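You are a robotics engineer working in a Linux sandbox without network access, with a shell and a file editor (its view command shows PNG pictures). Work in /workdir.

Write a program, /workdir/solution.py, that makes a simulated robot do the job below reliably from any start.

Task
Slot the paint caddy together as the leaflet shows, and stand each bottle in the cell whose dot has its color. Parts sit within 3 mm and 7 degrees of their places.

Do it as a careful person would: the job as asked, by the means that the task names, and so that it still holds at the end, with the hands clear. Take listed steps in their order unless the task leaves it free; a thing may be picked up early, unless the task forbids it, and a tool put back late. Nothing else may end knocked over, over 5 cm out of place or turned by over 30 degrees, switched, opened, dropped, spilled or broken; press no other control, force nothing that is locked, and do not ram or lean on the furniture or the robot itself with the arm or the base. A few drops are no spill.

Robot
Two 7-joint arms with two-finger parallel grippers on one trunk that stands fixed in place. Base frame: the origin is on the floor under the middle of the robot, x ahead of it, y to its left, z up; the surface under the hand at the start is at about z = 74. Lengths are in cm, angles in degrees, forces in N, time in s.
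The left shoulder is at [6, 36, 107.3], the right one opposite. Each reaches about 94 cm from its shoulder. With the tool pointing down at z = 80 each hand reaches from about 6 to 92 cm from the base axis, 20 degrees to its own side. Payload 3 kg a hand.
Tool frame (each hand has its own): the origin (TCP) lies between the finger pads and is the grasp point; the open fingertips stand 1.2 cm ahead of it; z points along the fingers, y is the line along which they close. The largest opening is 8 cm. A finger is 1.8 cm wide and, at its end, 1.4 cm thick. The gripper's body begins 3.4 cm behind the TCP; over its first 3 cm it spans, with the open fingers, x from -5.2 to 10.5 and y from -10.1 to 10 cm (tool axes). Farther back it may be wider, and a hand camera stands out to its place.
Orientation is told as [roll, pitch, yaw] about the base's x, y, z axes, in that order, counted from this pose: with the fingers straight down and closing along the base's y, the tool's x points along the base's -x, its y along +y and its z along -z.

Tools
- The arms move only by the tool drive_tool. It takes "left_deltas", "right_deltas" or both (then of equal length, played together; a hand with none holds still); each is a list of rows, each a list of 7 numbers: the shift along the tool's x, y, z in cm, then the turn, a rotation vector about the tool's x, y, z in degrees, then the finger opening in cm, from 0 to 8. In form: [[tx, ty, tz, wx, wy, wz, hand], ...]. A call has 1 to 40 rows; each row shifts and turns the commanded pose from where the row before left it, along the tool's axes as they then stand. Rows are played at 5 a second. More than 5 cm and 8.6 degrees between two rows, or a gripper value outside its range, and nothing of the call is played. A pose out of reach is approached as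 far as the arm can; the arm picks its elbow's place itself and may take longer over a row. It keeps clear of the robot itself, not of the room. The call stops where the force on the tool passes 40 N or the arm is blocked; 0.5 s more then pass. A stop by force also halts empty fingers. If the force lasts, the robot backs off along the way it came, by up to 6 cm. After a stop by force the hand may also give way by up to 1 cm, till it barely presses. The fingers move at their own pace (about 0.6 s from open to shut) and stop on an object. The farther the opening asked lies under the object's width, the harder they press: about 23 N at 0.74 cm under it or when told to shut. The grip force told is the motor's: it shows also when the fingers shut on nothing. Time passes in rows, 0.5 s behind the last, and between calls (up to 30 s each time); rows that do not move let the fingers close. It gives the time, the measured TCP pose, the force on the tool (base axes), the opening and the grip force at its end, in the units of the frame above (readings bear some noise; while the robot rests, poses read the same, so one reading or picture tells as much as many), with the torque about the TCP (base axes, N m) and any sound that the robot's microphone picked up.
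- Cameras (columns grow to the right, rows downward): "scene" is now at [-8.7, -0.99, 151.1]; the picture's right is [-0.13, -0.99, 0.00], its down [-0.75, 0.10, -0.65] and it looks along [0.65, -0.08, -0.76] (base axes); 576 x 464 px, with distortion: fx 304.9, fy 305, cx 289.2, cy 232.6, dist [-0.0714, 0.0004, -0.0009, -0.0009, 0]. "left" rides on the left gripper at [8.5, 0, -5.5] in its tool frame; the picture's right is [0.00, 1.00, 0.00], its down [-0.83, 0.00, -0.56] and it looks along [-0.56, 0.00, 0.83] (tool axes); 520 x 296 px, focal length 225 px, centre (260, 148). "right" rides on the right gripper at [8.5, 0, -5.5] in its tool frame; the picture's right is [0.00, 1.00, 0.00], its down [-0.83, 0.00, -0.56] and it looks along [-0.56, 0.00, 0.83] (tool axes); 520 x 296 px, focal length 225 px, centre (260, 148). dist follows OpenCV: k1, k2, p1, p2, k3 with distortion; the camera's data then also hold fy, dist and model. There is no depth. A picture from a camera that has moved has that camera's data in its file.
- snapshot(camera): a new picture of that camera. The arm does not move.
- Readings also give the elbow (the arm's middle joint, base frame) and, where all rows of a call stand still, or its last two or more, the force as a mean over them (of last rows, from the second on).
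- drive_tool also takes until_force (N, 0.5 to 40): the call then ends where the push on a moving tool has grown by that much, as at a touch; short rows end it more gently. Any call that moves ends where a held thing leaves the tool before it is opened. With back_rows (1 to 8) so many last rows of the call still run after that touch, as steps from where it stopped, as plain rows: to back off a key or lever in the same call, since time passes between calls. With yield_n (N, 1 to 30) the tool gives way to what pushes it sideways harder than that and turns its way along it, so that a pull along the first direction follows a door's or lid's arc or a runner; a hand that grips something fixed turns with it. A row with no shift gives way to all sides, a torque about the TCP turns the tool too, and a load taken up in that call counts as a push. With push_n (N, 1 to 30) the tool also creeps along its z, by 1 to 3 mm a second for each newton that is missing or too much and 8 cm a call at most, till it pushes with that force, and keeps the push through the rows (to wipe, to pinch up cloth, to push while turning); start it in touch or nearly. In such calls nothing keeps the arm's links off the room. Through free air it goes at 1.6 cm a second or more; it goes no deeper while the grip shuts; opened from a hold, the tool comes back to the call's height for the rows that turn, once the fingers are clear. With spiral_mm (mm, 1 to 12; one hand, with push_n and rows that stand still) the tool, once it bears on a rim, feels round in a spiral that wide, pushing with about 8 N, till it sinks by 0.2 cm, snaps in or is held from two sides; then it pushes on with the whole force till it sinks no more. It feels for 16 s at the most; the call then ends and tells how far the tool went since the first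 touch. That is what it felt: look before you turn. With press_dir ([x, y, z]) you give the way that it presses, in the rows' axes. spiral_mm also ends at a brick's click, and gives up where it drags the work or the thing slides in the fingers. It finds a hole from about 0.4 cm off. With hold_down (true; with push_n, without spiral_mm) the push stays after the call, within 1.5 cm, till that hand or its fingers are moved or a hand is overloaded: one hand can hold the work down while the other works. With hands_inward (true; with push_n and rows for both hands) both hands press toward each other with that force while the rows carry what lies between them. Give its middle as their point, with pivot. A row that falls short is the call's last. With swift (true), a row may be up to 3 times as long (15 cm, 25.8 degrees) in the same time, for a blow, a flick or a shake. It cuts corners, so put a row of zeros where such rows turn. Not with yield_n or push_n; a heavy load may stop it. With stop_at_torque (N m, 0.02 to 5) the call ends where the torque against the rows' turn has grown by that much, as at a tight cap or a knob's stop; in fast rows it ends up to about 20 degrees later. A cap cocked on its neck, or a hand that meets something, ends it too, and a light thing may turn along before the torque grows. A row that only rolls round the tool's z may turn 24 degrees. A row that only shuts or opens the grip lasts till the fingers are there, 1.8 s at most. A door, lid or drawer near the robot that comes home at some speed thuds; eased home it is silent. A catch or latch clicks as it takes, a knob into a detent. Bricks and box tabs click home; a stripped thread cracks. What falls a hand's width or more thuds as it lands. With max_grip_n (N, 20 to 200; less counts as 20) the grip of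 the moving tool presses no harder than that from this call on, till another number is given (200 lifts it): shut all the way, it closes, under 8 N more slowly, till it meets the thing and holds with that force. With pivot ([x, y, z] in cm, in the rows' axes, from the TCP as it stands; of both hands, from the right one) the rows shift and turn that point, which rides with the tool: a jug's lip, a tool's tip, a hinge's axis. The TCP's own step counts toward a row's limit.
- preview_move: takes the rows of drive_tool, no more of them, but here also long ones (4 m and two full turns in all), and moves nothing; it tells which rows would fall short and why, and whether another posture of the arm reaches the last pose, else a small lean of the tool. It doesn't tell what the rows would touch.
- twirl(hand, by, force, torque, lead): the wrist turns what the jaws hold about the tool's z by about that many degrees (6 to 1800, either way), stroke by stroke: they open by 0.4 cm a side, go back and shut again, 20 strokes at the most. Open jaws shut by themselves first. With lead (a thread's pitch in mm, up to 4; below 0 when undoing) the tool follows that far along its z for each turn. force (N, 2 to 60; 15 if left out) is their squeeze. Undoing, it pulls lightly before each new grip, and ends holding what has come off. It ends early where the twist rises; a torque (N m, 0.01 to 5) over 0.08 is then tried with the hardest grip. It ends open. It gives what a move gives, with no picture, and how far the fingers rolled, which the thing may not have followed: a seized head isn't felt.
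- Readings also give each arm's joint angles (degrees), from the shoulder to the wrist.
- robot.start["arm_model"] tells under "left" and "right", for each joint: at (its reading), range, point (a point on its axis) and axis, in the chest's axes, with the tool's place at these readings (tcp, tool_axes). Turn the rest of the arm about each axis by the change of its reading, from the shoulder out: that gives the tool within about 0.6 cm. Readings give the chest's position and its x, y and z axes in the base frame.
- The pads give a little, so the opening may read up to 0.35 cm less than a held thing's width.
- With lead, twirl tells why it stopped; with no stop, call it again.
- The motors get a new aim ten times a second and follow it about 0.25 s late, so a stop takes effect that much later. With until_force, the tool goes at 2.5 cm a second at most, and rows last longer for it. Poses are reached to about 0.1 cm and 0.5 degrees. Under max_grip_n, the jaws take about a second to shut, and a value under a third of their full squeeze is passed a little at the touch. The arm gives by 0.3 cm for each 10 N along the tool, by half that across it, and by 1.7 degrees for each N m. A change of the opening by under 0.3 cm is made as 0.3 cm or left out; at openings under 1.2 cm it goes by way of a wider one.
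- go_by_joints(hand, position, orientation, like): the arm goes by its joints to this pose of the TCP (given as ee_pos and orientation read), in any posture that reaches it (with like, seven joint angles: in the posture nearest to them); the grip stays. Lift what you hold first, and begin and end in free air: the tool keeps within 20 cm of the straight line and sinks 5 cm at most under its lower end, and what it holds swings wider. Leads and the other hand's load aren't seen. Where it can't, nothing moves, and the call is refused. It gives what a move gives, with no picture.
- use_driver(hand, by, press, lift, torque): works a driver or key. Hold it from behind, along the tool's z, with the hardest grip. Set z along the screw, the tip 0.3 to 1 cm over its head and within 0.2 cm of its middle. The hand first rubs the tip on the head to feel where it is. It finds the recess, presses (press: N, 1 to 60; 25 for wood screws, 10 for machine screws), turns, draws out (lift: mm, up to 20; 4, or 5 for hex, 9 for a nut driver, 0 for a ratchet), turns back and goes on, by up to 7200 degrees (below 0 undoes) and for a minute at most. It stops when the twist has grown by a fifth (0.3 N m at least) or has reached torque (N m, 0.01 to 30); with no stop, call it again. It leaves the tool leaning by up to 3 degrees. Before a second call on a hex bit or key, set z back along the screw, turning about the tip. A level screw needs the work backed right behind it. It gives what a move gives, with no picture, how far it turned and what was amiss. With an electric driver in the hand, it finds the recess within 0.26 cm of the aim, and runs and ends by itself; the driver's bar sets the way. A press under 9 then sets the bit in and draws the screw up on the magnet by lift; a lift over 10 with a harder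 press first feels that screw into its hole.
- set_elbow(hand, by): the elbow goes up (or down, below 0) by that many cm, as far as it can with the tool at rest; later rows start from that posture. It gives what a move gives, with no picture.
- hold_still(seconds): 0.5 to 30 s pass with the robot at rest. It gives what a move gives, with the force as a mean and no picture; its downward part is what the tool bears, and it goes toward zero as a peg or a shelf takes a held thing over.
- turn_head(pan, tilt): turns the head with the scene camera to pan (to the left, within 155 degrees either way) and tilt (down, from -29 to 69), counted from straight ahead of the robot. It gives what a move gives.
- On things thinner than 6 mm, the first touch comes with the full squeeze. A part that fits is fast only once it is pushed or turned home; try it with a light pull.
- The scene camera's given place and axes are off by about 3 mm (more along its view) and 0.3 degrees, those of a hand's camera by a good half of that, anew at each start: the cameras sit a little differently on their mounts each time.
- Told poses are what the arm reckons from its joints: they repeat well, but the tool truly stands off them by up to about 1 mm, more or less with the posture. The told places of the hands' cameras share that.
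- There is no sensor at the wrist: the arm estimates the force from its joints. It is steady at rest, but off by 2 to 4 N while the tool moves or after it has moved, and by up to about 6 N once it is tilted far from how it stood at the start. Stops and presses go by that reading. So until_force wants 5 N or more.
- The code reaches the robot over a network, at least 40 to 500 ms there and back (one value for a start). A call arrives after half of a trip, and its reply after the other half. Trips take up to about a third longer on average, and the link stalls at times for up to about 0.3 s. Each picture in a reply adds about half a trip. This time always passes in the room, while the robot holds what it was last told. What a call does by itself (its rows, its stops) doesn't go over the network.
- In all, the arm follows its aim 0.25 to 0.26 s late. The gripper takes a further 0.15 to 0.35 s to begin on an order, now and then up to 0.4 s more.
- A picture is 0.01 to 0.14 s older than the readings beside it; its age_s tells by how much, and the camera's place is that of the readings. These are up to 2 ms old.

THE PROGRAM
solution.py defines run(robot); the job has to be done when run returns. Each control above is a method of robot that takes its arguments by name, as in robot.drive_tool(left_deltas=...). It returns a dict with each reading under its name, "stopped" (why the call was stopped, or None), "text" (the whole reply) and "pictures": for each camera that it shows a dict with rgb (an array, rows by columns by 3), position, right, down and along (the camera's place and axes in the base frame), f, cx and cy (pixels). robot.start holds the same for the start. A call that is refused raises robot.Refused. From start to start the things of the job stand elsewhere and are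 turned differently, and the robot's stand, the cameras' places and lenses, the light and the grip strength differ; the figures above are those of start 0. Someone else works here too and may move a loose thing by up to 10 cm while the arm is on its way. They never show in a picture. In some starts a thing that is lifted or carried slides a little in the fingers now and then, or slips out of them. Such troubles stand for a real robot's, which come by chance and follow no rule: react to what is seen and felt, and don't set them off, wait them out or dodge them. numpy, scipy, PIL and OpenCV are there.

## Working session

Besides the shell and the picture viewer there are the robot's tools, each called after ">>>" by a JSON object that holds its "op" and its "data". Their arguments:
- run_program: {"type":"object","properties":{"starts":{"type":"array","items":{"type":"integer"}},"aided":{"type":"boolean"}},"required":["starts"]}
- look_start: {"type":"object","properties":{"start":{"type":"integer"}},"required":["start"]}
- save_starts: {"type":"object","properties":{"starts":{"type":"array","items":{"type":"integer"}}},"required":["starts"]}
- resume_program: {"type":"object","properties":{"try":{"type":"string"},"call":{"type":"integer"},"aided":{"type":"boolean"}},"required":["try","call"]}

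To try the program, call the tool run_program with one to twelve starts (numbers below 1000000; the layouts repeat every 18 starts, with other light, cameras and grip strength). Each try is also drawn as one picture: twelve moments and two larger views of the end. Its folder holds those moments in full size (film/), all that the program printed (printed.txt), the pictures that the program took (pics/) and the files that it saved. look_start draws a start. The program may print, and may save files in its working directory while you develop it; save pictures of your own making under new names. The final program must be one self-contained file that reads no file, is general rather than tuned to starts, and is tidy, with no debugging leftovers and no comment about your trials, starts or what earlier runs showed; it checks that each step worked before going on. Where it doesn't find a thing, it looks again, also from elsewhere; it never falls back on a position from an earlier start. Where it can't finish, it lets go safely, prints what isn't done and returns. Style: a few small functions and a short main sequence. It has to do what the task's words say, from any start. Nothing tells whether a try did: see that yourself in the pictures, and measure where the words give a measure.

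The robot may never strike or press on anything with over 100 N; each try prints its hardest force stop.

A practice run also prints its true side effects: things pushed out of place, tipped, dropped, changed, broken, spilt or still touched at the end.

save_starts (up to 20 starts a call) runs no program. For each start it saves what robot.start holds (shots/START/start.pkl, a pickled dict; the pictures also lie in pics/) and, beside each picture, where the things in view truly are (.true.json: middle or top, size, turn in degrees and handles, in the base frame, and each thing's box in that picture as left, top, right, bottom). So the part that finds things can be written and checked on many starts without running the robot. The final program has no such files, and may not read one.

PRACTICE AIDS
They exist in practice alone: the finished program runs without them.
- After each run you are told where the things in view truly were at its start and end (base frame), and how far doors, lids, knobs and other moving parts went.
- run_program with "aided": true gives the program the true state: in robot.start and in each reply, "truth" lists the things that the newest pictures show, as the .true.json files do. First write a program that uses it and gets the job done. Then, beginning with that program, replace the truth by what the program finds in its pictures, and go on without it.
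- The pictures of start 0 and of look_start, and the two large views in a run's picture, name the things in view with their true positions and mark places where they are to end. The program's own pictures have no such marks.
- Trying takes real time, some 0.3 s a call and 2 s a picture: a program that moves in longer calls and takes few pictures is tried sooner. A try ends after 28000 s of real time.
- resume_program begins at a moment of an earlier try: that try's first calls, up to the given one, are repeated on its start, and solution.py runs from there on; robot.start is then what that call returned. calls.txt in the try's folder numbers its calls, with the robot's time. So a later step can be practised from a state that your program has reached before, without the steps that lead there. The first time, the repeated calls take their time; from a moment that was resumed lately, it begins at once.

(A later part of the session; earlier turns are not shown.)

>>> {"op": "run_program", "data": {"starts": [96,98,103,105,106,107,108,109], "aided": true}}

```text
start 96: the program ran to its end; ended at 1340 s after 684 calls; force stops 0; side effects: none; picture: runs/022_start96/film.png
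truly, at the start (base frame, cm): short caddy divider middle [51.7, 8.5, 77.7], turned 0.0 degrees; short caddy divider middle [66.7, 8.5, 77.7], turned 0.0 degrees; short caddy divider middle [51.7, 13.0, 77.7], turned 0.0 degrees; short caddy divider middle [66.7, 13.0, 77.7], turned 0.0 degrees; short caddy divider middle [51.7, 17.5, 77.7], turned 0.0 degrees; short caddy divider middle [66.7, 17.5, 77.7], turned 0.0 degrees; long caddy side middle [59.9, 22.0, 77.3], turned 0.0 degrees; long caddy side middle [59.9, 26.5, 77.3], turned 0.0 degrees; caddy handle panel middle [72.4, -13.0, 82.2], turned -90.0 degrees; sealed red acrylic bottle middle [47.2, -39.2, 79.9], turned -167.0 degrees; sealed orange acrylic bottle middle [49.4, -29.0, 79.9], turned -86.0 degrees; sealed yellow acrylic bottle middle [49.3, -56.2, 79.0], turned -54.0 degrees; sealed green acrylic bottle middle [77.1, -43.3, 79.0], turned 168.0 degrees; sealed teal acrylic bottle middle [58.2, -42.5, 79.9], turned 75.0 degrees; sealed blue acrylic bottle middle [71.9, -34.0, 79.9], turned -170.0 degrees; sealed purple acrylic bottle middle [63.4, -36.2, 79.9], turned -51.0 degrees
truly, at the end (base frame, cm): short caddy divider middle [59.6, -16.7, 78.3], turned 0.0 degrees; short caddy divider middle [59.6, -21.1, 78.3], turned 180.0 degrees; short caddy divider middle [59.6, -7.9, 78.3], turned 180.0 degrees; short caddy divider middle [59.6, -12.3, 78.3], turned 0.0 degrees; short caddy divider middle [59.7, 0.9, 78.3], turned 0.0 degrees; short caddy divider middle [59.6, -3.5, 78.3], turned 0.0 degrees; long caddy side middle [64.1, -10.1, 78.7], turned -90.0 degrees; long caddy side middle [55.2, -10.1, 78.7], turned -90.0 degrees; caddy handle panel middle [59.6, -10.0, 83.6],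 turned -90.0 degrees; sealed red acrylic bottle middle [57.5, -1.2, 81.3], turned -83.0 degrees; sealed orange acrylic bottle middle [57.5, -5.7, 81.3], turned 33.0 degrees; sealed yellow acrylic bottle middle [57.5, -10.1, 81.3], turned -84.0 degrees; sealed green acrylic bottle middle [57.4, -14.5, 81.3], turned 137.0 degrees; sealed teal acrylic bottle middle [57.6, -18.9, 81.3], turned -105.0 degrees; sealed blue acrylic bottle middle [61.9, -1.3, 81.3], turned 130.0 degrees; sealed purple acrylic bottle middle [61.9, -5.7, 81.3], turned -112.0 degrees
The caddy is built, and each bottle stands in the cell of its colour.

start 98: the program ran to its end; ended at 1367 s after 679 calls; force stops 0; side effects: none; picture: runs/022_start98/film.png
truly, at the start (base frame, cm): short caddy divider middle [51.7, 13.5, 77.7], turned 0.0 degrees; short caddy divider middle [66.7, 13.5, 77.7], turned 0.0 degrees; short caddy divider middle [51.7, 18.0, 77.7], turned 0.0 degrees; short caddy divider middle [66.7, 18.0, 77.7], turned 0.0 degrees; short caddy divider middle [51.7, 22.5, 77.7], turned 0.0 degrees; short caddy divider middle [66.7, 22.5, 77.7], turned 0.0 degrees; long caddy side middle [59.9, 27.0, 77.3], turned 0.0 degrees; long caddy side middle [59.9, 31.5, 77.3], turned 0.0 degrees; caddy handle panel middle [72.4, -8.0, 82.2], turned -90.0 degrees; sealed red acrylic bottle middle [56.7, -34.2, 79.9], turned -179.0 degrees; sealed orange acrylic bottle middle [48.9, -26.8, 79.9], turned 110.0 degrees; sealed yellow acrylic bottle middle [49.1, -52.8, 75.7], turned 177.0 degrees; sealed green acrylic bottle middle [65.2, -44.7, 79.9], turned -30.0 degrees; sealed teal acrylic bottle middle [73.9, -33.0, 79.9], turned 58.0 degrees; sealed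 blue acrylic bottle middle [70.4, -27.0, 79.9], turned -67.0 degrees; sealed purple acrylic bottle middle [66.6, -37.8, 79.9], turned 86.0 degrees
truly, at the end (base frame, cm): short caddy divider middle [59.4, -11.6, 78.3], turned -180.0 degrees; short caddy divider middle [59.4, -16.0, 78.3], turned 0.0 degrees; short caddy divider middle [59.4, -2.8, 78.3], turned -180.0 degrees; short caddy divider middle [59.4, -7.2, 78.3], turned 0.0 degrees; short caddy divider middle [59.4, 1.6, 78.3], turned 0.0 degrees; short caddy divider middle [59.4, 6.0, 78.3], turned -180.0 degrees; long caddy side middle [63.9, -4.9, 78.7], turned -90.0 degrees; long caddy side middle [55.0, -4.9, 78.7], turned -90.0 degrees; caddy handle panel middle [59.4, -4.9, 83.6], turned -90.0 degrees; sealed red acrylic bottle middle [57.4, 3.8, 81.3], turned 130.0 degrees; sealed orange acrylic bottle middle [57.2, -0.5, 81.3], turned -131.0 degrees; sealed yellow acrylic bottle middle [57.3, -5.0, 81.3], turned 48.0 degrees; sealed green acrylic bottle middle [57.2, -9.4, 81.3], turned -60.0 degrees; sealed teal acrylic bottle middle [57.3, -13.6, 81.3], turned -152.0 degrees; sealed blue acrylic bottle middle [61.7, 3.9, 81.3], turned -127.0 degrees; sealed purple acrylic bottle middle [61.6, -0.5, 81.3], turned 25.0 degrees
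The caddy is built, and each bottle stands in the cell of its colour.

start 103: the program ran to its end; ended at 1409 s after 694 calls; force stops 0; side effects: none; picture: runs/022_start103/film.png
truly, at the start (base frame, cm): short caddy divider middle [51.7, 23.5, 77.7], turned 0.0 degrees; short caddy divider middle [66.7, 23.5, 77.7], turned 0.0 degrees; short caddy divider middle [51.7, 28.0, 77.7], turned 0.0 degrees; short caddy divider middle [66.7, 28.0, 77.7], turned 0.0 degrees; short caddy divider middle [51.7, 32.5, 77.7], turned 0.0 degrees; short caddy divider middle [66.7, 32.5, 77.7], turned 0.0 degrees; long caddy side middle [59.9, 37.0, 77.3], turned 0.0 degrees; long caddy side middle [59.9, 41.5, 77.3], turned 0.0 degrees; caddy handle panel middle [72.4, 2.0, 82.2], turned -90.0 degrees; sealed red acrylic bottle middle [49.0, -4.0, 79.9], turned 89.0 degrees; sealed orange acrylic bottle middle [51.0, -19.3, 79.9], turned -6.0 degrees; sealed yellow acrylic bottle middle [68.9, -34.0, 79.9], turned -135.0 degrees; sealed green acrylic bottle middle [47.0, -30.1, 79.9], turned -151.0 degrees; sealed teal acrylic bottle middle [82.8, -26.8, 75.7], turned 88.0 degrees; sealed blue acrylic bottle middle [43.5, -10.1, 79.9], turned -84.0 degrees; sealed purple acrylic bottle middle [64.8, -27.8, 79.9], turned -41.0 degrees
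truly, at the end (base frame, cm): short caddy divider middle [59.4, -1.6, 78.3], turned 180.0 degrees; short caddy divider middle [59.4, -6.0, 78.3], turned 180.0 degrees; short caddy divider middle [59.4, 7.2, 78.3], turned 0.0 degrees; short caddy divider middle [59.4, 2.8, 78.3], turned 180.0 degrees; short caddy divider middle [59.4, 16.0, 78.3], turned 0.0 degrees; short caddy divider middle [59.4, 11.6, 78.3], turned 0.0 degrees; long caddy side middle [63.9, 5.0, 78.7], turned 90.0 degrees; long caddy side middle [55.0, 5.0, 78.7], turned -90.0 degrees; caddy handle panel middle [59.4, 5.0, 83.6], turned -90.0 degrees; sealed red acrylic bottle middle [57.2, 13.8, 81.3], turned -151.0 degrees; sealed orange acrylic bottle middle [57.3, 9.4, 81.3], turned -66.0 degrees; sealed yellow acrylic bottle middle [57.3, 5.0, 81.3], turned 164.0 degrees; sealed green acrylic bottle middle [57.3, 0.7, 81.3], turned -32.0 degrees; sealed teal acrylic bottle middle [57.2, -3.7, 81.3], turned 169.0 degrees; sealed blue acrylic bottle middle [61.6, 13.9, 81.3], turned -144.0 degrees; sealed purple acrylic bottle middle [61.7, 9.4, 81.3], turned -132.0 degrees
The caddy is built, and each bottle stands in the cell of its colour.

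start 105: the program ran to its end; ended at 1542 s after 807 calls; force stops 0; side effects: none; picture: runs/022_start105/film.png
truly, at the start (base frame, cm): short caddy divider middle [51.7, 18.5, 77.7], turned 0.0 degrees; short caddy divider middle [66.7, 18.5, 77.7], turned 0.0 degrees; short caddy divider middle [51.7, 23.0, 77.7], turned 0.0 degrees; short caddy divider middle [66.7, 23.0, 77.7], turned 0.0 degrees; short caddy divider middle [51.7, 27.5, 77.7], turned 0.0 degrees; short caddy divider middle [66.7, 27.5, 77.7], turned 0.0 degrees; long caddy side middle [59.9, 32.0, 77.3], turned 0.0 degrees; long caddy side middle [59.9, 36.5, 77.3], turned 0.0 degrees; caddy handle panel middle [72.4, -3.0, 82.2], turned -90.0 degrees; sealed red acrylic bottle middle [48.0, 5.1, 79.9], turned -162.0 degrees; sealed orange acrylic bottle middle [49.4, -19.0, 79.9], turned -86.0 degrees; sealed yellow acrylic bottle middle [64.0, -43.8, 79.0], turned 167.0 degrees; sealed green acrylic bottle middle [49.7, -37.6, 79.9], turned 30.0 degrees; sealed teal acrylic bottle middle [47.6, -25.3, 79.9], turned -64.0 degrees; sealed blue acrylic bottle middle [71.1, -19.5, 79.9], turned 76.0 degrees; sealed purple acrylic bottle middle [82.5, -30.9, 75.7], turned -88.0 degrees
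truly, at the end (base frame, cm): short caddy divider middle [59.4, -6.6, 78.3], turned -180.0 degrees; short caddy divider middle [59.4, -11.0, 78.3], turned 0.0 degrees; short caddy divider middle [59.4, 2.2, 78.3], turned 0.0 degrees; short caddy divider middle [59.4, -2.2, 78.3], turned 0.0 degrees; short caddy divider middle [59.4, 6.6, 78.3], turned 0.0 degrees; short caddy divider middle [59.4, 11.0, 78.3], turned 0.0 degrees; long caddy side middle [63.8, 0.1, 78.7], turned 90.0 degrees; long caddy side middle [55.0, 0.1, 78.7], turned -90.0 degrees; caddy handle panel middle [59.4, 0.1, 83.6], turned -90.0 degrees; sealed red acrylic bottle middle [57.2, 8.9, 81.3], turned -98.0 degrees; sealed orange acrylic bottle middle [57.1, 4.5, 81.3], turned -9.0 degrees; sealed yellow acrylic bottle middle [57.2, 0.0, 81.3], turned 136.0 degrees; sealed green acrylic bottle middle [57.3, -4.3, 81.3], turned 0.0 degrees; sealed teal acrylic bottle middle [57.2, -8.8, 81.3], turned -124.0 degrees; sealed blue acrylic bottle middle [61.6, 8.8, 81.3], turned 16.0 degrees; sealed purple acrylic bottle middle [61.7, 4.4, 81.3], turned 59.0 degrees
The caddy is built, and each bottle stands in the cell of its colour.

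start 106: the program ran to its end; ended at 976 s after 506 calls; force stops 0; side effects: none; picture: runs/022_start106/film.png
truly, at the start (base frame, cm): short caddy divider middle [46.7, 13.5, 77.7], turned 0.0 degrees; short caddy divider middle [61.7, 13.5, 77.7], turned 0.0 degrees; short caddy divider middle [46.7, 18.0, 77.7], turned 0.0 degrees; short caddy divider middle [61.7, 18.0, 77.7], turned 0.0 degrees; short caddy divider middle [46.7, 22.5, 77.7], turned 0.0 degrees; short caddy divider middle [61.7, 22.5, 77.7], turned 0.0 degrees; long caddy side middle [54.9, 27.0, 77.3], turned 0.0 degrees; long caddy side middle [54.9, 31.5, 77.3], turned 0.0 degrees; caddy handle panel middle [67.4, -8.0, 82.2], turned -90.0 degrees; sealed red acrylic bottle middle [39.4, -31.5, 79.9], turned 99.0 degrees; sealed orange acrylic bottle middle [43.7, -23.1, 79.9], turned -27.0 degrees; sealed yellow acrylic bottle middle [55.5, -40.5, 79.9], turned 180.0 degrees; sealed teal acrylic bottle middle [64.9, -35.7, 79.9], turned 1.0 degrees; sealed blue acrylic bottle middle [65.4, -27.0, 79.9], turned -67.0 degrees; sealed purple acrylic bottle middle [40.0, -7.4, 79.9], turned -43.0 degrees; sealed pink acrylic bottle middle [41.8, -16.2, 79.9], turned -30.0 degrees
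truly, at the end (base frame, cm): short caddy divider middle [54.6, -11.7, 78.3], turned 0.0 degrees; short caddy divider middle [54.6, -16.1, 78.3], turned -180.0 degrees; short caddy divider middle [54.6, -2.9, 78.3], turned 0.0 degrees; short caddy divider middle [54.6, -7.3, 78.3], turned 0.0 degrees; short caddy divider middle [54.5, 5.9, 78.3], turned -180.0 degrees; short caddy divider middle [54.5, 1.5, 78.3], turned 0.0 degrees; long caddy side middle [58.9, -5.1, 78.7], turned -90.0 degrees; long caddy side middle [50.2, -5.1, 78.7], turned 90.0 degrees; caddy handle panel middle [68.9, -6.6, 77.2], turned -90.0 degrees; sealed red acrylic bottle middle [39.4, -31.5, 79.9], turned 99.0 degrees; sealed orange acrylic bottle middle [43.7, -23.1, 79.9], turned -27.0 degrees; sealed yellow acrylic bottle middle [55.5, -40.5, 79.9], turned 180.0 degrees; sealed green acrylic bottle middle [47.1, -42.3, 79.9], turned 40.0 degrees; sealed teal acrylic bottle middle [64.9, -35.7, 79.9], turned 1.0 degrees; sealed blue acrylic bottle middle [65.4, -27.0, 79.9], turned -67.0 degrees; sealed purple acrylic bottle middle [40.0, -7.4, 79.9], turned -43.0 degrees
Not done: still to go into the caddy are {'handle': 1, 'bottle': 10}
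The last troubles: no handle can be reached; no handle can be reached; no handle can be reached

start 107: the program ran to its end; ended at 1676 s after 751 calls; force stops 0; side effects: none; picture: runs/022_start107/film.png
truly, at the start (base frame, cm): short caddy divider middle [51.7, 23.5, 77.7], turned 0.0 degrees; short caddy divider middle [66.7, 23.5, 77.7], turned 0.0 degrees; short caddy divider middle [51.7, 28.0, 77.7], turned 0.0 degrees; short caddy divider middle [66.7, 28.0, 77.7], turned 0.0 degrees; short caddy divider middle [51.7, 32.5, 77.7], turned 0.0 degrees; short caddy divider middle [66.7, 32.5, 77.7], turned 0.0 degrees; long caddy side middle [59.9, 37.0, 77.3], turned 0.0 degrees; long caddy side middle [59.9, 41.5, 77.3], turned 0.0 degrees; caddy handle panel middle [72.4, 2.0, 82.2], turned -90.0 degrees; sealed red acrylic bottle middle [44.4, -7.0, 79.9], turned 3.0 degrees; sealed orange acrylic bottle middle [47.6, -15.1, 79.9], turned 131.0 degrees; sealed yellow acrylic bottle middle [59.4, -33.8, 79.9], turned -153.0 degrees; sealed green acrylic bottle middle [70.6, -28.7, 79.9], turned -55.0 degrees; sealed teal acrylic bottle middle [69.5, -22.9, 79.9], turned -109.0 degrees; sealed blue acrylic bottle middle [45.5, 3.3, 79.9], turned 51.0 degrees; sealed purple acrylic bottle middle [63.4, -21.2, 79.9], turned -51.0 degrees
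truly, at the end (base frame, cm): short caddy divider middle [59.5, -1.5, 78.3], turned 180.0 degrees; short caddy divider middle [59.5, -5.9, 78.3], turned 0.0 degrees; short caddy divider middle [59.5, 7.3, 78.3], turned 0.0 degrees; short caddy divider middle [59.5, 2.9, 78.3], turned 180.0 degrees; short caddy divider middle [59.5, 11.7, 78.3], turned 0.0 degrees; short caddy divider middle [59.5, 16.1, 78.3], turned 0.0 degrees; long caddy side middle [63.9, 5.1, 78.7], turned 90.0 degrees; long caddy side middle [55.1, 5.1, 78.7], turned -90.0 degrees; caddy handle panel middle [59.5, 5.1, 83.6], turned -90.0 degrees; sealed red acrylic bottle middle [57.2, 13.9, 81.3], turned 63.0 degrees; sealed orange acrylic bottle middle [57.4, 9.6, 81.3], turned 71.0 degrees; sealed yellow acrylic bottle middle [57.4, 5.1, 81.3], turned 148.0 degrees; sealed green acrylic bottle middle [57.4, 0.6, 81.3], turned -115.0 degrees; sealed teal acrylic bottle middle [57.2, -3.7, 81.3], turned 41.0 degrees; sealed blue acrylic bottle middle [61.8, 13.9, 81.3], turned 142.0 degrees; sealed purple acrylic bottle middle [61.6, 9.5, 81.3], turned 158.0 degrees
The caddy is built, and each bottle stands in the cell of its colour.

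start 108: the program ran to its end; ended at 2021 s after 913 calls; force stops 0; side effects: none; picture: runs/022_start108/film.png
truly, at the start (base frame, cm): short caddy divider middle [46.7, 18.5, 77.7], turned 0.0 degrees; short caddy divider middle [61.7, 18.5, 77.7], turned 0.0 degrees; short caddy divider middle [46.7, 23.0, 77.7], turned 0.0 degrees; short caddy divider middle [61.7, 23.0, 77.7], turned 0.0 degrees; short caddy divider middle [46.7, 27.5, 77.7], turned 0.0 degrees; short caddy divider middle [61.7, 27.5, 77.7], turned 0.0 degrees; long caddy side middle [54.9, 32.0, 77.3], turned 0.0 degrees; long caddy side middle [54.9, 36.5, 77.3], turned 0.0 degrees; caddy handle panel middle [67.4, -3.0, 82.2], turned -90.0 degrees; sealed red acrylic bottle middle [42.7, -32.4, 79.9], turned 81.0 degrees; sealed orange acrylic bottle middle [44.4, -19.0, 79.9], turned -86.0 degrees; sealed yellow acrylic bottle middle [45.8, -46.2, 79.0], turned -1.0 degrees; sealed green acrylic bottle middle [62.1, -45.3, 79.0], turned -7.0 degrees; sealed teal acrylic bottle middle [38.3, -39.6, 79.9], turned 95.0 degrees; sealed blue acrylic bottle middle [77.8, -32.7, 75.7], turned -91.0 degrees; sealed purple acrylic bottle middle [64.3, -32.0, 79.9], turned 13.0 degrees
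truly, at the end (base frame, cm): short caddy divider middle [54.8, -11.0, 78.3], turned -179.0 degrees; short caddy divider middle [54.8, -6.6, 78.3], turned 1.0 degrees; short caddy divider middle [54.7, 2.2, 78.3], turned 1.0 degrees; short caddy divider middle [54.7, -2.2, 78.3], turned 1.0 degrees; short caddy divider middle [54.6, 6.6, 78.3], turned 1.0 degrees; short caddy divider middle [54.5, 10.9, 78.3], turned 1.0 degrees; long caddy side middle [59.1, 0.0, 78.7], turned -89.0 degrees; long caddy side middle [50.3, -0.2, 78.7], turned -89.0 degrees; caddy handle panel middle [54.7, -0.1, 83.6], turned -89.0 degrees; sealed red acrylic bottle middle [52.2, 8.7, 81.3], turned 172.0 degrees; sealed orange acrylic bottle middle [52.4, 4.3, 81.3], turned 4.0 degrees; sealed yellow acrylic bottle middle [52.4, -0.1, 81.3], turned 149.0 degrees; sealed green acrylic bottle middle [52.6, -4.5, 81.3], turned -36.0 degrees; sealed teal acrylic bottle middle [52.6, -8.8, 81.3], turned -144.0 degrees; sealed blue acrylic bottle middle [56.7, 8.9, 81.3], turned 93.0 degrees; sealed purple acrylic bottle middle [56.9, 4.4, 81.3], turned -47.0 degrees
The caddy is built, and each bottle stands in the cell of its colour.

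start 109: the program ran to its end; ended at 1588 s after 703 calls; force stops 0; side effects: none; picture: runs/022_start109/film.png
truly, at the start (base frame, cm): short caddy divider middle [61.7, 13.5, 77.7], turned 0.0 degrees; short caddy divider middle [76.7, 13.5, 77.7], turned 0.0 degrees; short caddy divider middle [61.7, 18.0, 77.7], turned 0.0 degrees; short caddy divider middle [76.7, 18.0, 77.7], turned 0.0 degrees; short caddy divider middle [61.7, 22.5, 77.7], turned 0.0 degrees; short caddy divider middle [76.7, 22.5, 77.7], turned 0.0 degrees; long caddy side middle [69.9, 27.0, 77.3], turned 0.0 degrees; long caddy side middle [69.9, 31.5, 77.3], turned 0.0 degrees; caddy handle panel middle [82.4, -8.0, 82.2], turned -90.0 degrees; sealed red acrylic bottle middle [63.1, -36.4, 79.9], turned -140.0 degrees; sealed orange acrylic bottle middle [59.4, -24.0, 79.9], turned -86.0 degrees; sealed yellow acrylic bottle middle [61.6, -51.6, 75.7], turned -179.0 degrees; sealed green acrylic bottle middle [55.6, -38.8, 79.9], turned -178.0 degrees; sealed teal acrylic bottle middle [53.1, -24.5, 79.9], turned 75.0 degrees; sealed blue acrylic bottle middle [83.8, -32.7, 79.9], turned -166.0 degrees; sealed purple acrylic bottle middle [84.1, -26.7, 79.9], turned 97.0 degrees
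truly, at the end (base frame, cm): short caddy divider middle [69.6, -11.6, 78.3], turned 0.0 degrees; short caddy divider middle [69.6, -16.0, 78.3], turned 0.0 degrees; short caddy divider middle [69.5, -2.8, 78.3], turned 0.0 degrees; short caddy divider middle [69.5, -7.2, 78.3], turned 0.0 degrees; short caddy divider middle [69.5, 6.0, 78.3], turned 0.0 degrees; short caddy divider middle [69.5, 1.6, 78.3], turned 0.0 degrees; long caddy side middle [74.0, -4.9, 78.7], turned -90.0 degrees; long caddy side middle [65.2, -5.0, 78.7], turned -90.0 degrees; caddy handle panel middle [69.6, -5.0, 83.6], turned -90.0 degrees; sealed red acrylic bottle middle [67.4, 3.8, 81.3], turned -50.0 degrees; sealed orange acrylic bottle middle [67.4, -0.6, 81.3], turned 93.0 degrees; sealed yellow acrylic bottle middle [67.4, -5.0, 81.3], turned -71.0 degrees; sealed green acrylic bottle middle [67.4, -9.5, 81.3], turned 152.0 degrees; sealed teal acrylic bottle middle [67.3, -13.8, 81.3], turned -165.0 degrees; sealed blue acrylic bottle middle [71.7, 3.9, 81.3], turned -166.0 degrees; sealed purple acrylic bottle middle [71.8, -0.5, 81.3], turned -53.0 degrees
The caddy is built, and each bottle stands in the cell of its colour.
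```

```bash
cd /workdir && awk '/^\[51[7-9]|^\[5[2-6][0-9] /' runs/021_start104/notes.txt | cut -c1-200; echo; grep -v -E "caddy|track|accept|loose|paints" runs/022_start106/notes.txt | cut -c1-230 | tail -32
```

```text
[517 1017]   caddy [-0.05  0.02  0.09  0.   -0.1   0.12] 0.80 n 1236
[517 1017]   confirm [ 0.  0.  0. -0. -0.  0.] 0.58
[517 1017] TAKE side  [ 0.64 32.09  0.98] left cost 6.8 grip [ -9.   0.   4.   0. -12.   0.] 0.6 pick [  0. -12.   0.   1.] put [-12.  -0.   0. -89.] 76.4
[519 1021]   seen [-0.04 -0.05 -0.02  0.    0.   -0.05] 0.62 err [0.02 0.07 0.05] tilt 0
[523 1027]   grip [ 0.24 -0.01 -0.1   0.03  0.02  0.08] 0.55 err [0.22 0.06 0.03] tilt 0
[527 1043]   caddy [-0.    0.02  0.08 -0.04 -0.07  0.09] 0.76 n 941
[527 1043]   track [0. 0.] [ 0.01  0.01  0.01 -0.06 -0.04  0.06] 0.54 0.79 err [ 0.03 -0.21  0.08] tilt 0
[529 1045]   caddy [ 0.02 -0.    0.09 -0.1  -0.12  0.03] 0.76 n 772
[529 1045]   track [0. 0.] [ 0.   -0.01  0.   -0.03 -0.02 -0.03] 0.53 0.71 err [ 0.02 -0.2   0.01] tilt 0
[531 1050]   push [0 0 0] True left 1.57 [2.0, 1.4, 0.1]
[533 1052]   caddy [ 0.02 -0.01  0.05 -0.01 -0.12 -0.01] 0.66 n 765
[533 1052]   track [ 0. -5.] [ 0.33 -0.01  0.82 -0.02 -4.94 -0.04] 0.47 0.68 err [ 0.02 -0.11  0.04] tilt 5
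[535 1054]   caddy [ 0.    0.01  0.07  0.01 -0.12 -0.06] 0.67 n 765
[535 1054]   track [-0.08 -5.  ] [ 0.31 -0.01  0.88  0.02 -5.01 -0.04] 0.54 0.68 err [ 0.03 -0.15  0.04] tilt 0
[537 1059]   push [0 0 0] True left 1.60 [3.2, 0.1, -0.3]
[539 1061]   caddy [-0.04 -0.01  0.07 -0.07 -0.14  0.17] 0.65 n 787
[539 1061]   track [0.08 3.  ] [-0.22  0.01 -0.57 -0.05  2.67  0.04] 0.41 0.28 err [ 0.01  0.32 -2.15] tilt 4
[541 1063]   caddy [ 0.01 -0.01  0.08  0.01 -0.14  0.02] 0.60 n 785
[541 1063]   track [-0.08  3.  ] [-0.22 -0.04 -0.35  0.22  3.36 -0.24] 0.48 0.51 err [-0.01 -0.03 -1.98] tilt 13
[543 1067]   push [0.24 0.   0.  ] True left 2.94 [1.1, -1.1, 1.3]
[545 1069]   caddy [ 0.    0.    0.07 -0.08 -0.08 -0.21] 0.65 n 779
[545 1069]   track [-0.08 -5.  ] [ 0.33  0.01  0.92 -0.1  -4.69  0.1 ] 0.49 0.74 err [ 0.03 -0.16 -0.7 ] tilt 13
[547 1070]   caddy [ 0.03 -0.02  0.07 -0.06 -0.02 -0.05] 0.65 n 745
[547 1070]   track [ 0. -5.] [ 0.32 -0.01  0.81  0.03 -5.05 -0.04] 0.41 0.60 err [ 0.06 -0.07 -0.83] tilt 5
[549 1074]   push [-0.24  0.    0.  ] True left 3.29 [1.8, 1.7, -0.1]
[551 1076]   caddy [-0.05 -0.02  0.06 -0.04  0.05  0.05] 0.46 n 791
[551 1076]   track [ -0.08 -11.  ] [  0.6    0.01   1.88  -0.03 -11.02   0.06] 0.58 0.65 err [ 0.03 -0.14  0.25] tilt 5
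[553 1078]   caddy [ 0.03  0.01  0.06 -0.08  0.09 -0.03] 0.46 n 750
[553 1078]   track [ -0.08 -11.  ] [  0.6    0.01   1.88  -0.03 -10.92   0.08] 0.63 0.72 err [ 0.09 -0.16  0.27] tilt 2
[555 1082]   push [0.   0.14 0.  ] True left 2.32 [0.9, 0.5, 1.2]
[557 1084]   caddy [-0.03  0.01  0.04 -0.06  0.   -0.04] 0.43 n 740
[557 1084]   track [ -0.08 -13.  ] [  0.67   0.01   2.22  -0.13 -12.9    0.05] 0.62 0.70 err [ 0.08 -0.21  0.3 ] tilt 1
[559 1086]   caddy [ 0.01 -0.01  0.06 -0.04  0.03 -0.07] 0.44 n 703
[559 1086]   track [ -0.08 -13.  ] [  0.67   0.     2.21  -0.08 -12.97   0.03] 0.63 0.69 err [ 0.06 -0.24  0.33] tilt 2
[561 1091]   push [ 0.   -0.14  0.  ] True left 1.94 [1.2, 2.5, 2.4]
[563 1093]   caddy [-0.06 -0.04  0.06 -0.01  0.16 -0.25] 0.34 n 715
[563 1093]   track [ -0.08 -15.  ] [  0.73   0.     2.56  -0.04 -15.02   0.03] 0.61 0.67 err [ 0.06 -0.16 -0.16] tilt 3
[563 1093] TROUBLE the side does not go into its place

[294 550]   confirm [ 0.  0.  0.  0.  0. -0.] 0.59
[294 550] TAKE side  [ 0.31 32.01  1.08] left cost 5.6 grip [-9.  0.  4.  0. -0.  0.] 0.6 pick [  -0.    0.    0. -180.] put [ -0.  -0.   0. -90.] 76.3
[300 566]   seen [ 0.04  0.02  0.01 -0.    0.   -0.02] 0.52 err [0.04 0.1  0.1 ] tilt 0
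[304 571]   grip [-0.   -0.   -0.   -0.09 -0.02  0.05] 0.55 err [0.07 0.11 0.06] tilt 0
[306 574] TROUBLE the side slipped out of the fingers
[342 635]   found side 0.68 [ 1.2  31.92  1.18] [0. 0. 1.] [ 0.01  1.   -0.  ] err [-0.02  0.04  0.09] tilt 0
[342 635] seats 0.50 0.53 0.51 0.56 0.49 0.56
[342 635] TAKE side  [ 0.85 31.98  1.03] right cost 5.6 grip [ 9.  0.  4.  0. -0.  0.] 0.6 pick [ -0.   0.   0. 180.] put [ 0. -0.  0. 90.] 76.4
[347 656]   seen [ 0.02 -0.01  0.06 -0.    0.    0.16] 0.64 err [0.   0.03 0.15] tilt 0
[352 663]   grip [ 0.   -0.   -0.09  0.01  0.01  0.1 ] 0.55 err [-0.05  0.04  0.09] tilt 0
[360 686]   push [0 0 0] True left -0.18 [0.4, 0.4, 2.0]
[364 690]   confirm [-0.  0. -0.  0. -0.  0.] 0.62
[364 690] TAKE side  [ 0.38 36.56  1.05] left cost 4.2 grip [-4.  0.  4.  0. -0.  0.] 0.6 pick [  -0.    0.    0. -180.] put [ -0.  -0.   0. -90.] 76.4
[372 708]   seen [ 0.01  0.01 -0.    0.    0.   -0.06] 0.59 err [0.01 0.07 0.11] tilt 0
[376 714]   grip [-0.02 -0.01 -0.   -0.02 -0.09 -0.04] 0.55 err [0.01 0.07 0.13] tilt 0
[384 734]   push [0 0 0] True left -0.19 [-0.7, -1.9, 1.8]
[388 738]   confirm [-0.  0. -0. -0.  0.  0.] 0.71
[388 738] TAKE handle  [12.88 -3.    6.  ] right cost 2.7 grip [ 0.  0. 14.  0. -0.  0.] 0.6 pick [ 0.  0. -0. 90.] put [-0.  0.  0. 90.] 76.4
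[394 751]   seen [-0.05  0.04 -0.09  0.   -0.   -0.24] 0.59 err [0.03 0.02 0.07] tilt 0
[398 756]   grip [-0.29  0.01 -0.01 -0.07  0.03  0.02] 0.58 err [ 0.08 -0.17  0.04] tilt 0
[400 758] FORCED DROP 0.6247819865195217 [55.42, -4.97, 97.49]
[400 762] TROUBLE the handle slipped out of the fingers
[434 822]   found handle 0.64 [14.68 -1.67  1.1 ] [ 1.    0.01 -0.  ] [0. 0. 1.] err [-0.03  0.04  0.12] tilt 90
[434 822] seats 0.56 0.51 0.54 0.54 0.55 0.58 0.62 0.65
[434 822] TROUBLE no handle can be reached
[466 899] seats 0.55 0.48 0.54 0.54 0.55 0.59 0.61 0.65
[466 899] TROUBLE no handle can be reached
[487 942]   unwind right [-32.3, -4.8, 37.7, 118.6, 3.3, 65.4, 4.2] [ 59. -30. 110.]
[500 962] seats 0.56 0.50 0.54 0.53 0.54 0.58 0.61 0.65
[500 962] TROUBLE no handle can be reached
[506 976] OPEN 11
[506 976] wall 563 cpu 102
```

```bash
cd /workdir && for s in 96 98 103 105 106 107 108 109; do echo == $s; grep -E "TROUBLE|DRAG|CLEAR|PASS|unwind|wall" runs/022_start$s/notes.txt | cut -c1-110; done
```

```text
== 96
[63 137] TROUBLE the divider slipped out of the fingers
[290 561] TROUBLE the handle slipped out of the fingers
[339 685]   PASS [   4.    0.   14.  -37.    0. -176.] [ 61.  23.  80.  42.  -6. -16.] [ 46.  14.  -0. 172.] s
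[518 1017] TROUBLE the bottle slipped out of the fingers
[684 1340] wall 722 cpu 114
== 98
[168 356] TROUBLE the divider slipped out of the fingers
[231 482] TROUBLE the side slipped out of the fingers
[471 964] TROUBLE the bottle slipped out of the fingers
[679 1366] wall 741 cpu 117
== 103
[113 259] TROUBLE the divider slipped out of the fingers
[298 621] TROUBLE the side slipped out of the fingers
[569 1161] TROUBLE the bottle slipped out of the fingers
[694 1409] wall 754 cpu 110
== 105
[101 211] TROUBLE the divider slipped out of the fingers
[232 455] TROUBLE the divider slipped out of the fingers
[369 699] TROUBLE the handle slipped out of the fingers
[416 809]   PASS [   4.    0.   14.  -19.    0. -179.] [ 66.  22.  84.  39.  15. -34.] [ 48.  14.  -0. 149.] s
[490 949] TROUBLE the bottle slipped out of the fingers
[550 1064] TROUBLE the bottle slipped out of the fingers
[560 1086]   unwind left [-41.0, -5.6, 46.3, 118.8, 4.3, 64.8, 3.0] [ 59.  30. 110.]
[807 1542] wall 799 cpu 131
== 106
[156 298] TROUBLE the divider slipped out of the fingers
[235 439] TROUBLE the divider slipped out of the fingers
[306 574] TROUBLE the side slipped out of the fingers
[400 762] TROUBLE the handle slipped out of the fingers
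[434 822] TROUBLE no handle can be reached
[466 899] TROUBLE no handle can be reached
[487 942]   unwind right [-32.3, -4.8, 37.7, 118.6, 3.3, 65.4, 4.2] [ 59. -30. 110.]
[500 962] TROUBLE no handle can be reached
[506 976] wall 563 cpu 102
== 107
[124 291] TROUBLE the divider slipped out of the fingers
[157 355] CLEAR
[219 511]   PASS [  -2.    0.    5.   37.   -0. -176.] [56. 30. 87. 46. 40.  2.] [ 46.  14.  -0. 172.] seen [-
[248 584]   unwind left [-44.0, -5.9, 48.9, 118.8, 4.8, 64.9, 2.5] [ 59.  30. 110.]
[359 812] TROUBLE the side slipped out of the fingers
[550 1241] TROUBLE the bottle slipped out of the fingers
[751 1675] wall 866 cpu 139
== 108
[104 245] TROUBLE the divider slipped out of the fingers
[138 308] CLEAR
[199 471]   PASS [   5.    0.    5.   -0.   -0. -180.] [53. 26. 87. 45. 17. -7.] [ 46.  14.  -0. 172.] seen [ 
[229 553]   unwind left [-87.5, 25.2, 102.8, 117.7, -26.6, 70.1, 26.1] [ 59.  30. 110.]
[356 812] TROUBLE the handle slipped out of the fingers
[443 1013]   unwind left [-111.2, 7.7, 120.1, 118.4, -7.4, 65.5, 12.0] [ 59.  30. 110.]
[460 1051] TROUBLE something is in the way where the handle should stand
[488 1107]   unwind left [60.2, -6.2, -52.1, 118.6, -5.5, 65.1, 10.4] [ 59.  30. 110.]
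[493 1122]   unwind right [-27.1, -4.2, 32.9, 118.2, 2.4, 65.5, 4.5] [ 59. -30. 110.]
[515 1168]   unwind left [14.9, -3.7, -8.1, 118.3, -0.8, 65.5, 6.9] [ 59.  30. 110.]
[568 1282] TROUBLE the handle slipped out of the fingers
[631 1419] TROUBLE the bottle slipped out of the fingers
[913 2021] wall 954 cpu 146
== 109
[147 348] TROUBLE the divider slipped out of the fingers
[240 545] TROUBLE the side slipped out of the fingers
[415 930] TROUBLE the bottle slipped out of the fingers
[703 1588] wall 804 cpu 109
```

```bash
cd /workdir && cat dev/t_meet.py; cat dev/lib.py; sed -n 1,200p dev/p2_shapes.py
```

```text
import sys; sys.path.insert(0,'/workdir/dev')
from lib import *
VERBOSE[0]=0
for a in sys.argv[1:]:
    run,n=a.split(':'); D=pickle.load(open(f'runs/{run}/dumps.pkl','rb')); k=max(i for i,d in enumerate(D) if d['n']<int(n))
    b,V,E=replay(run,k); b.take_stock(V,E)
    for th in b.loose:
        if th.fallen and th.shape is not BOTTLE:
            t=time.time()
            try: f,s=plan_passing(b,th)
            except NoWay as e: print(a,e); continue
            print(a,th.shape.name,'%.1fs'%(time.time()-t),f.goal[:3,3].round(),*[(w.hand.side,np.hstack(w.hand.angles(f.goal@w.grip.pose)[:2]).round().tolist(),'bend %.0f'%w.hand.bend(f.goal@w.grip.pose),'st %.0f'%w.hand.stretch(f.goal@w.grip.pose)) for w in (f,s)])
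import glob, sys, time
sys.path.insert(0, '/workdir/dev')
from u import *
for f in sorted(glob.glob('/workdir/dev/p[0-9]*_*.py')): exec(compile(open(f).read(), f, 'exec'))
def note(*a): print(*a) if VERBOSE[0] else None
VERBOSE=[1]
def true_error(t): return ''
np.set_printoptions(precision=2, suppress=True, linewidth=170)
def draw(view, things, others=(), im=None, sc=3, col=(0,255,0)):
    if im is None: im = cv2.resize(np.clip(view.rgb*(130/max(view.rgb.mean(),70)),0,255).astype(np.uint8), None, fx=sc, fy=sc, interpolation=cv2.INTER_CUBIC)
    if things:
        P = outline_of(view, things, others)[:, :3]
        if len(P):
            for q in view.project(P): cv2.circle(im, tuple(int(round(v)) for v in (q + .5) * sc - .5), 1 if sc>2 else 0, col, -1)
    return im
def truth(run): return pickle.load(open(f'runs/{run}/truth.pkl','rb'))
def rel(T): return np.r_[T[:3, 3], turn_of(T)]
def shots(run):
    """call number -> (camera, picture, readings, truth)"""
    out = {}
    for n, cam, p, rd, tr in pickle.load(open(f'runs/{run}/log.pkl', 'rb')):
        p['rgb'] = cv2.imdecode(p['rgb'], 1); out[n] = (cam, p, rd, tr)
    return out
def survey(s, tags, cache={}):
    if not cache: cache.update(pickle.load(open('/workdir/dev/mounts.pkl', 'rb')))
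    V = views(f'005_start{s}')
    return [View(V[t], cache[s, t[0]][0], 8) for t in tags.split()], cache[s, 'L'][1]
STARTS = (0,1,2,3,4,7,8,11,12)
def dump(*a): pass
NAMED = dict(divider=DIVIDER, side=SIDE, handle=HANDLE, bottle=BOTTLE)
class Fake: pass
GAIN = lambda s: np.clip(0.85 / s, 1, 1.6) ** 1.3
def replay(run, k, S=None):
    """the bench as it was at its k-th survey, with that survey's views and the earlier ones"""
    d = pickle.load(open(f'runs/{run}/dumps.pkl', 'rb'))[k]; S = S or shots(run)
    r = Fake(); r.start = d['start']; b = Bench(r)
    b.base, b.home, b.dots, b.area = d['base'], d['home'], d['dots'], d['area']
    for name, T, fallen, seat in d['loose']:
        t = Thing(NAMED[name], T, fallen); t.seat = seat and b.seats[seat]; b.loose.append(t)
    b.filled = [b.seats[i] for i in d['filled']]; b.racks = [Thing(Rack(NAMED[n]), T) for n, T in d['racks']]
    for h in b.hands: h.mount = d['mounts'][h.side]
    G = {}
    for side in ('left', 'right'):
        ns = [n for n in sorted(S) if S[n][0] == side and n < pickle.load(open(f'runs/{run}/dumps.pkl', 'rb'))[0]['views'][0]][-3:]
        sh = np.mean([View(S[n][1], np.eye(4), 1, 8).sharpness for n in ns]); G[side] = GAIN(sh); b.__dict__.setdefault('sharp', []).append(sh)
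    V = lambda n: n and View(S[n][1], d['mounts'][S[n][0]], G[S[n][0]], S[n][2][S[n][0] + '_width'])
    b.known = True; b.truth = {t['name'] + str(t['centre']): t for n in d['views'] for t in S[n][3] or []}; b.d = d
    return b, [V(n) for n in d['views']], [V(n) for n in d['earlier']]


# ---------------------------------------------------------------- the things of the job
# A shape has a cloud of points, a gap(points) that is negative inside it, and an outline(eye):
# one row for each piece of edge, made by edges().

def edges(points, ways, outs, tones):
    """Rows of an edge's place, its direction, a way across it and how it brightens that way (0: unknown)."""
    table = np.empty((len(points), 10))
    table[:, :3], table[:, 3:6], table[:, 6:9], table[:, 9] = points, ways, outs, tones
    return table


def moved(T, table):
    return edges(apply(T, table[:, :3]), table[:, 3:6] @ T[:3, :3].T, table[:, 6:9] @ T[:3, :3].T, table[:, 9])


class Thing:
    """A shape at a pose. A bottle's seat is the cell that has its colour."""

    def __init__(self, shape, where, fallen=False):
        self.shape, self.pose, self.fallen, self.seat = shape, where, fallen, None

    @property
    def cloud(self):
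        return apply(self.pose, self.shape.cloud)

    @property
    def middle(self):
        return apply(self.pose, Z * self.shape.height / 2)

    @property
    def upright(self):
        return self.pose[2, 2] > 0.9

    def hides(self, points, eye, margin):
        """Whether the lines of sight from eye to the points pass through this thing."""
        T = inv(self.pose)
        points, eye = apply(T, points), apply(T, eye)
        rays = eye - points + 1e-9
        walls = (self.shape.bounds[:, None] + np.array([-margin, margin])[:, None, None] - points) / rays
        enter, leave = np.maximum(walls.min(0).max(1), 0), np.minimum(walls.max(0).min(1), 1)
        hit = enter < leave
        if hit.any():
            shares = np.linspace(enter[hit], leave[hit], 16, axis=1)[..., None]
            hit[hit] = self.shape.gap(points[hit, None] + shares * rays[hit, None]).min(1) < margin
        return hit


class Plate:
    """A flat part: x runs along it, y across it and z up from the middle of its lower edge."""
    pace = 1.0

    def __init__(self, name, *halves):
        loops = [np.array([(x, 0, z) for x, z in half + [(-x, z) for x, z in half[::-1]]], float) for half in halves]
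        self.name, self.corners = name, loops[0]
        self.length, self.height = np.ptp(self.corners[:, 0]), self.corners[:, 2].max()
        self.bounds = np.array([self.corners.min(0) - Y * THICK / 2, self.corners.max(0) + Y * THICK / 2])
        self.points, self.ways = (np.vstack(column) for column in zip(*(along(loop, 0.3) for loop in loops)))
        self.outs = np.cross(Y, self.ways)
        self.top = np.ptp(self.corners[self.corners[:, 2] == self.height, 0])
        self.figure = self.points[::3] + Y * THICK / 2, self.ways[::3]
        ends = np.stack([self.corners, np.roll(self.corners, -1, 0)], 1) + Y * THICK / 2
        self.rims = ends[norm(ends[:, 1] - ends[:, 0]) > self.length / 3]
        mask = cv2.fillPoly(np.zeros((900, 1400), np.uint8), [self._pixels(loop) for loop in loops], 1)
        self.distance = (cv2.distanceTransform(1 - mask, cv2.DIST_L2, 3) - cv2.distanceTransform(mask, cv2.DIST_L2, 3)) / 50
        cloud = np.vstack([block(*self.bounds.T, step=0.3), self.points + Y * THICK / 2, self.points - Y * THICK / 2])
        self.cloud = cloud[self.gap(cloud) < 0.03]

    @staticmethod
    def _pixels(points):
        return np.clip(points[..., ::2] * 50 + (700, 75), 0, (1399, 899)).round().astype(np.int32)

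    def gap(self, points):
        column, row = np.moveaxis(self._pixels(points), -1, 0)
        return np.maximum(self.distance[row, column], np.abs(points[..., 1]) - THICK / 2)

    def outline(self, eye):
        """The cut rim is darker than whatever lies beside it, unless it faces up to the light."""
        rim, dark = np.sum(self.outs * unit(eye - self.points), 1) > 0.05, self.outs[:, 2] < 0.5
        tables = []
        for side in (Y, -Y):
            points = self.points + side * THICK / 2
            if side @ eye > THICK / 2:
                tables.append(edges(points, self.ways, -self.outs, rim & dark))
            else:
                tables.append(edges(points, self.ways, side, dark)[rim])
        ways = unit(np.roll(self.corners, -1, 0) - self.corners)
        facing = np.sum(np.cross(Y, ways) * unit(eye - self.corners), 1) > 0.1
        folds = facing | np.roll(facing, 1)
        tables += [edges(self.corners + y * Y, Y, ways, 0)[folds] for y in (-0.16, -0.05, 0.05, 0.16)]
        return np.vstack(tables)


def notch(x, z, depth):
    """The corners of a notch with a bevelled mouth at height z, from left to right."""
    bevel = z + np.sign(depth) * 0.3
    return [(x - 0.5, z), (x - 0.35, bevel), (x - 0.35, z + depth),
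            (x + 0.35, z + depth), (x + 0.35, bevel), (x + 0.5, z)]


COMB = [corner for x in SLOTS[2::-1] for corner in notch(x, 0, NOTCH)] + [(12.4, 0), (12.4, 4.6), (12.2, 4.8)]
DIVIDER = Plate('divider', [(5.9, 0), (5.9, 5.4), (5.72, 5.6)] + notch(PITCH, 5.6, -NOTCH)[::-1]
                + notch(0, 5.6, -NOTCH)[:2:-1])
SIDE = Plate('side', COMB)
HANDLE = Plate('handle', COMB + [(10.05, 4.8), (6.95, 13.8), (6.55, 14.35), (5.9, 14.6)],
               [(3.05, 13), (3.95, 12.63), (4.3, 11.75), (3.95, 10.87), (3.05, 10.5)])


class Base:
    """The caddy's base: its origin is the middle of its top, and its slots run along x."""
    name, height = 'base', 0.0
    bounds = np.array([(-6.6, -13, MAT - FLOOR), (6.6, 13, 0)])
    cloud = block((-6.6, 6.6), (-13, 13), (0, 0), step=0.3)

    def __init__(self):
        shapes = [(rectangle(0, 0, 6.6, 13), 0.5, -1)] + [(rectangle(0, y, 5.95, 0.35), 0.3, 1) for y in SLOTS]
        shapes += [(ring(1.2, 16) + (x, y, 0), 1, 0) for x, y in CELLS]
        sides = [(*along(corners, step), tone) for corners, step, tone in shapes]
        self.table = np.vstack([edges(points, ways, np.cross(ways, Z), tone) for points, ways, tone in sides])

    def gap(self, points):
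        return np.maximum(self.bounds[0] - points, points - self.bounds[1]).max(-1)

    def outline(self, eye):
        return self.table


class Rack:
    """Two rails on the mat, between which a plate stands until it is needed."""
    name, height = 'rack', 1.45

    def __init__(self, plate):
        self.plate, half = plate, min(0.3 * plate.length, 7.5) + 0.3
        self.bounds = np.array([(-half, -1.2, 0), (half, 1.2, self.height)])
        self.cloud = block((-half, half), (-1.2, 1.2), (self.height,) * 2, step=0.3)
        sides = [along(rectangle(0, y, half, 0.4) + Z * z, 0.3) for y in (-0.76, 0.76) for z in (0, self.height)]
        self.table = np.vstack([edges(points, ways, np.cross(ways, Z), 0) for points, ways in sides])

    def gap(self, points):
        box = np.maximum(self.bounds[0] - points, points - self.bounds[1]).max(-1)
        return np.maximum(box, 0.55 - np.abs(points[..., 1]))

    def outline(self, eye):
        return self.table


class Bottle:
    """A paint bottle: z runs up its axis from its foot to its white cap."""
    name, height, pace = 'bottle', 10.0, 2.5
    bounds = np.array([(-1.7, -1.7, 0), (1.7, 1.7, 10)])

    def __init__(self):
        self.cloud = np.vstack([ring(self.radius(z), 28, z) for z in np.linspace(0, 10, 31)]
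                               + [ring(r, 12, z) for r in (0.1, 0.5, 0.9) for z in (0, 10)])
        half = [(1.7, 0), (1.7, 7.2), (1.25, 8.1), (1.25, 10)]
        self.figure = along(np.array([(x, 0, z) for x, z in half + [(-x, z) for x, z in half[::-1]]]), 0.5)
        self.rims = np.array([[(1.7, 0, a), (1.7, 0, b)] for a, b in ((0, 7.2), (1.7, 4.35))])

    @staticmethod
    def radius(z):
        return np.interp(z, (7.2, 8.1), (1.7, 1.25))

    def gap(self, points):
        return np.maximum(norm(points[..., :2]) - self.radius(points[..., 2]), np.abs(points[..., 2] - 5) - 5)

    def outline(self, eye):
        circles = [ring(1.7, 32, 0.35), ring(1.7, 16, 1.7), ring(1.7, 16, 4.35),
                   ring(1.25, 32, 8.15), ring(1.25, 40, 10), ring(0.95, 28, 10.05)]
        tables = [edges(points, np.cross(Z, points), points * (1, 1, 0), 0) for points in circles]
        heights = np.r_[0.5:7.1:0.3, 8.3:9.9:0.3]
        radii = self.radius(heights)
        for sign in (1, -1):
            a = np.arctan2(eye[1], eye[0]) + sign * np.arccos(radii / max(norm(eye[:2]), 1.7))
            outs = np.column_stack([np.cos(a), np.sin(a), 0 * a])
            tables.append(edges(outs * radii[:, None] + heights[:, None] * Z, Z, outs, 0))
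        return np.vstack(tables)


class Leaflet:
    """The room that the hands leave to the leaflet, which leans back behind the mat, told from the base."""
    cloud = apply(pose((18, 20, TABLE - FLOOR), Y * 20), block((0, 0), (-23, 23), (0, 30)))


BASE, BOTTLE, LEAFLET = Base(), Bottle(), Leaflet()
```

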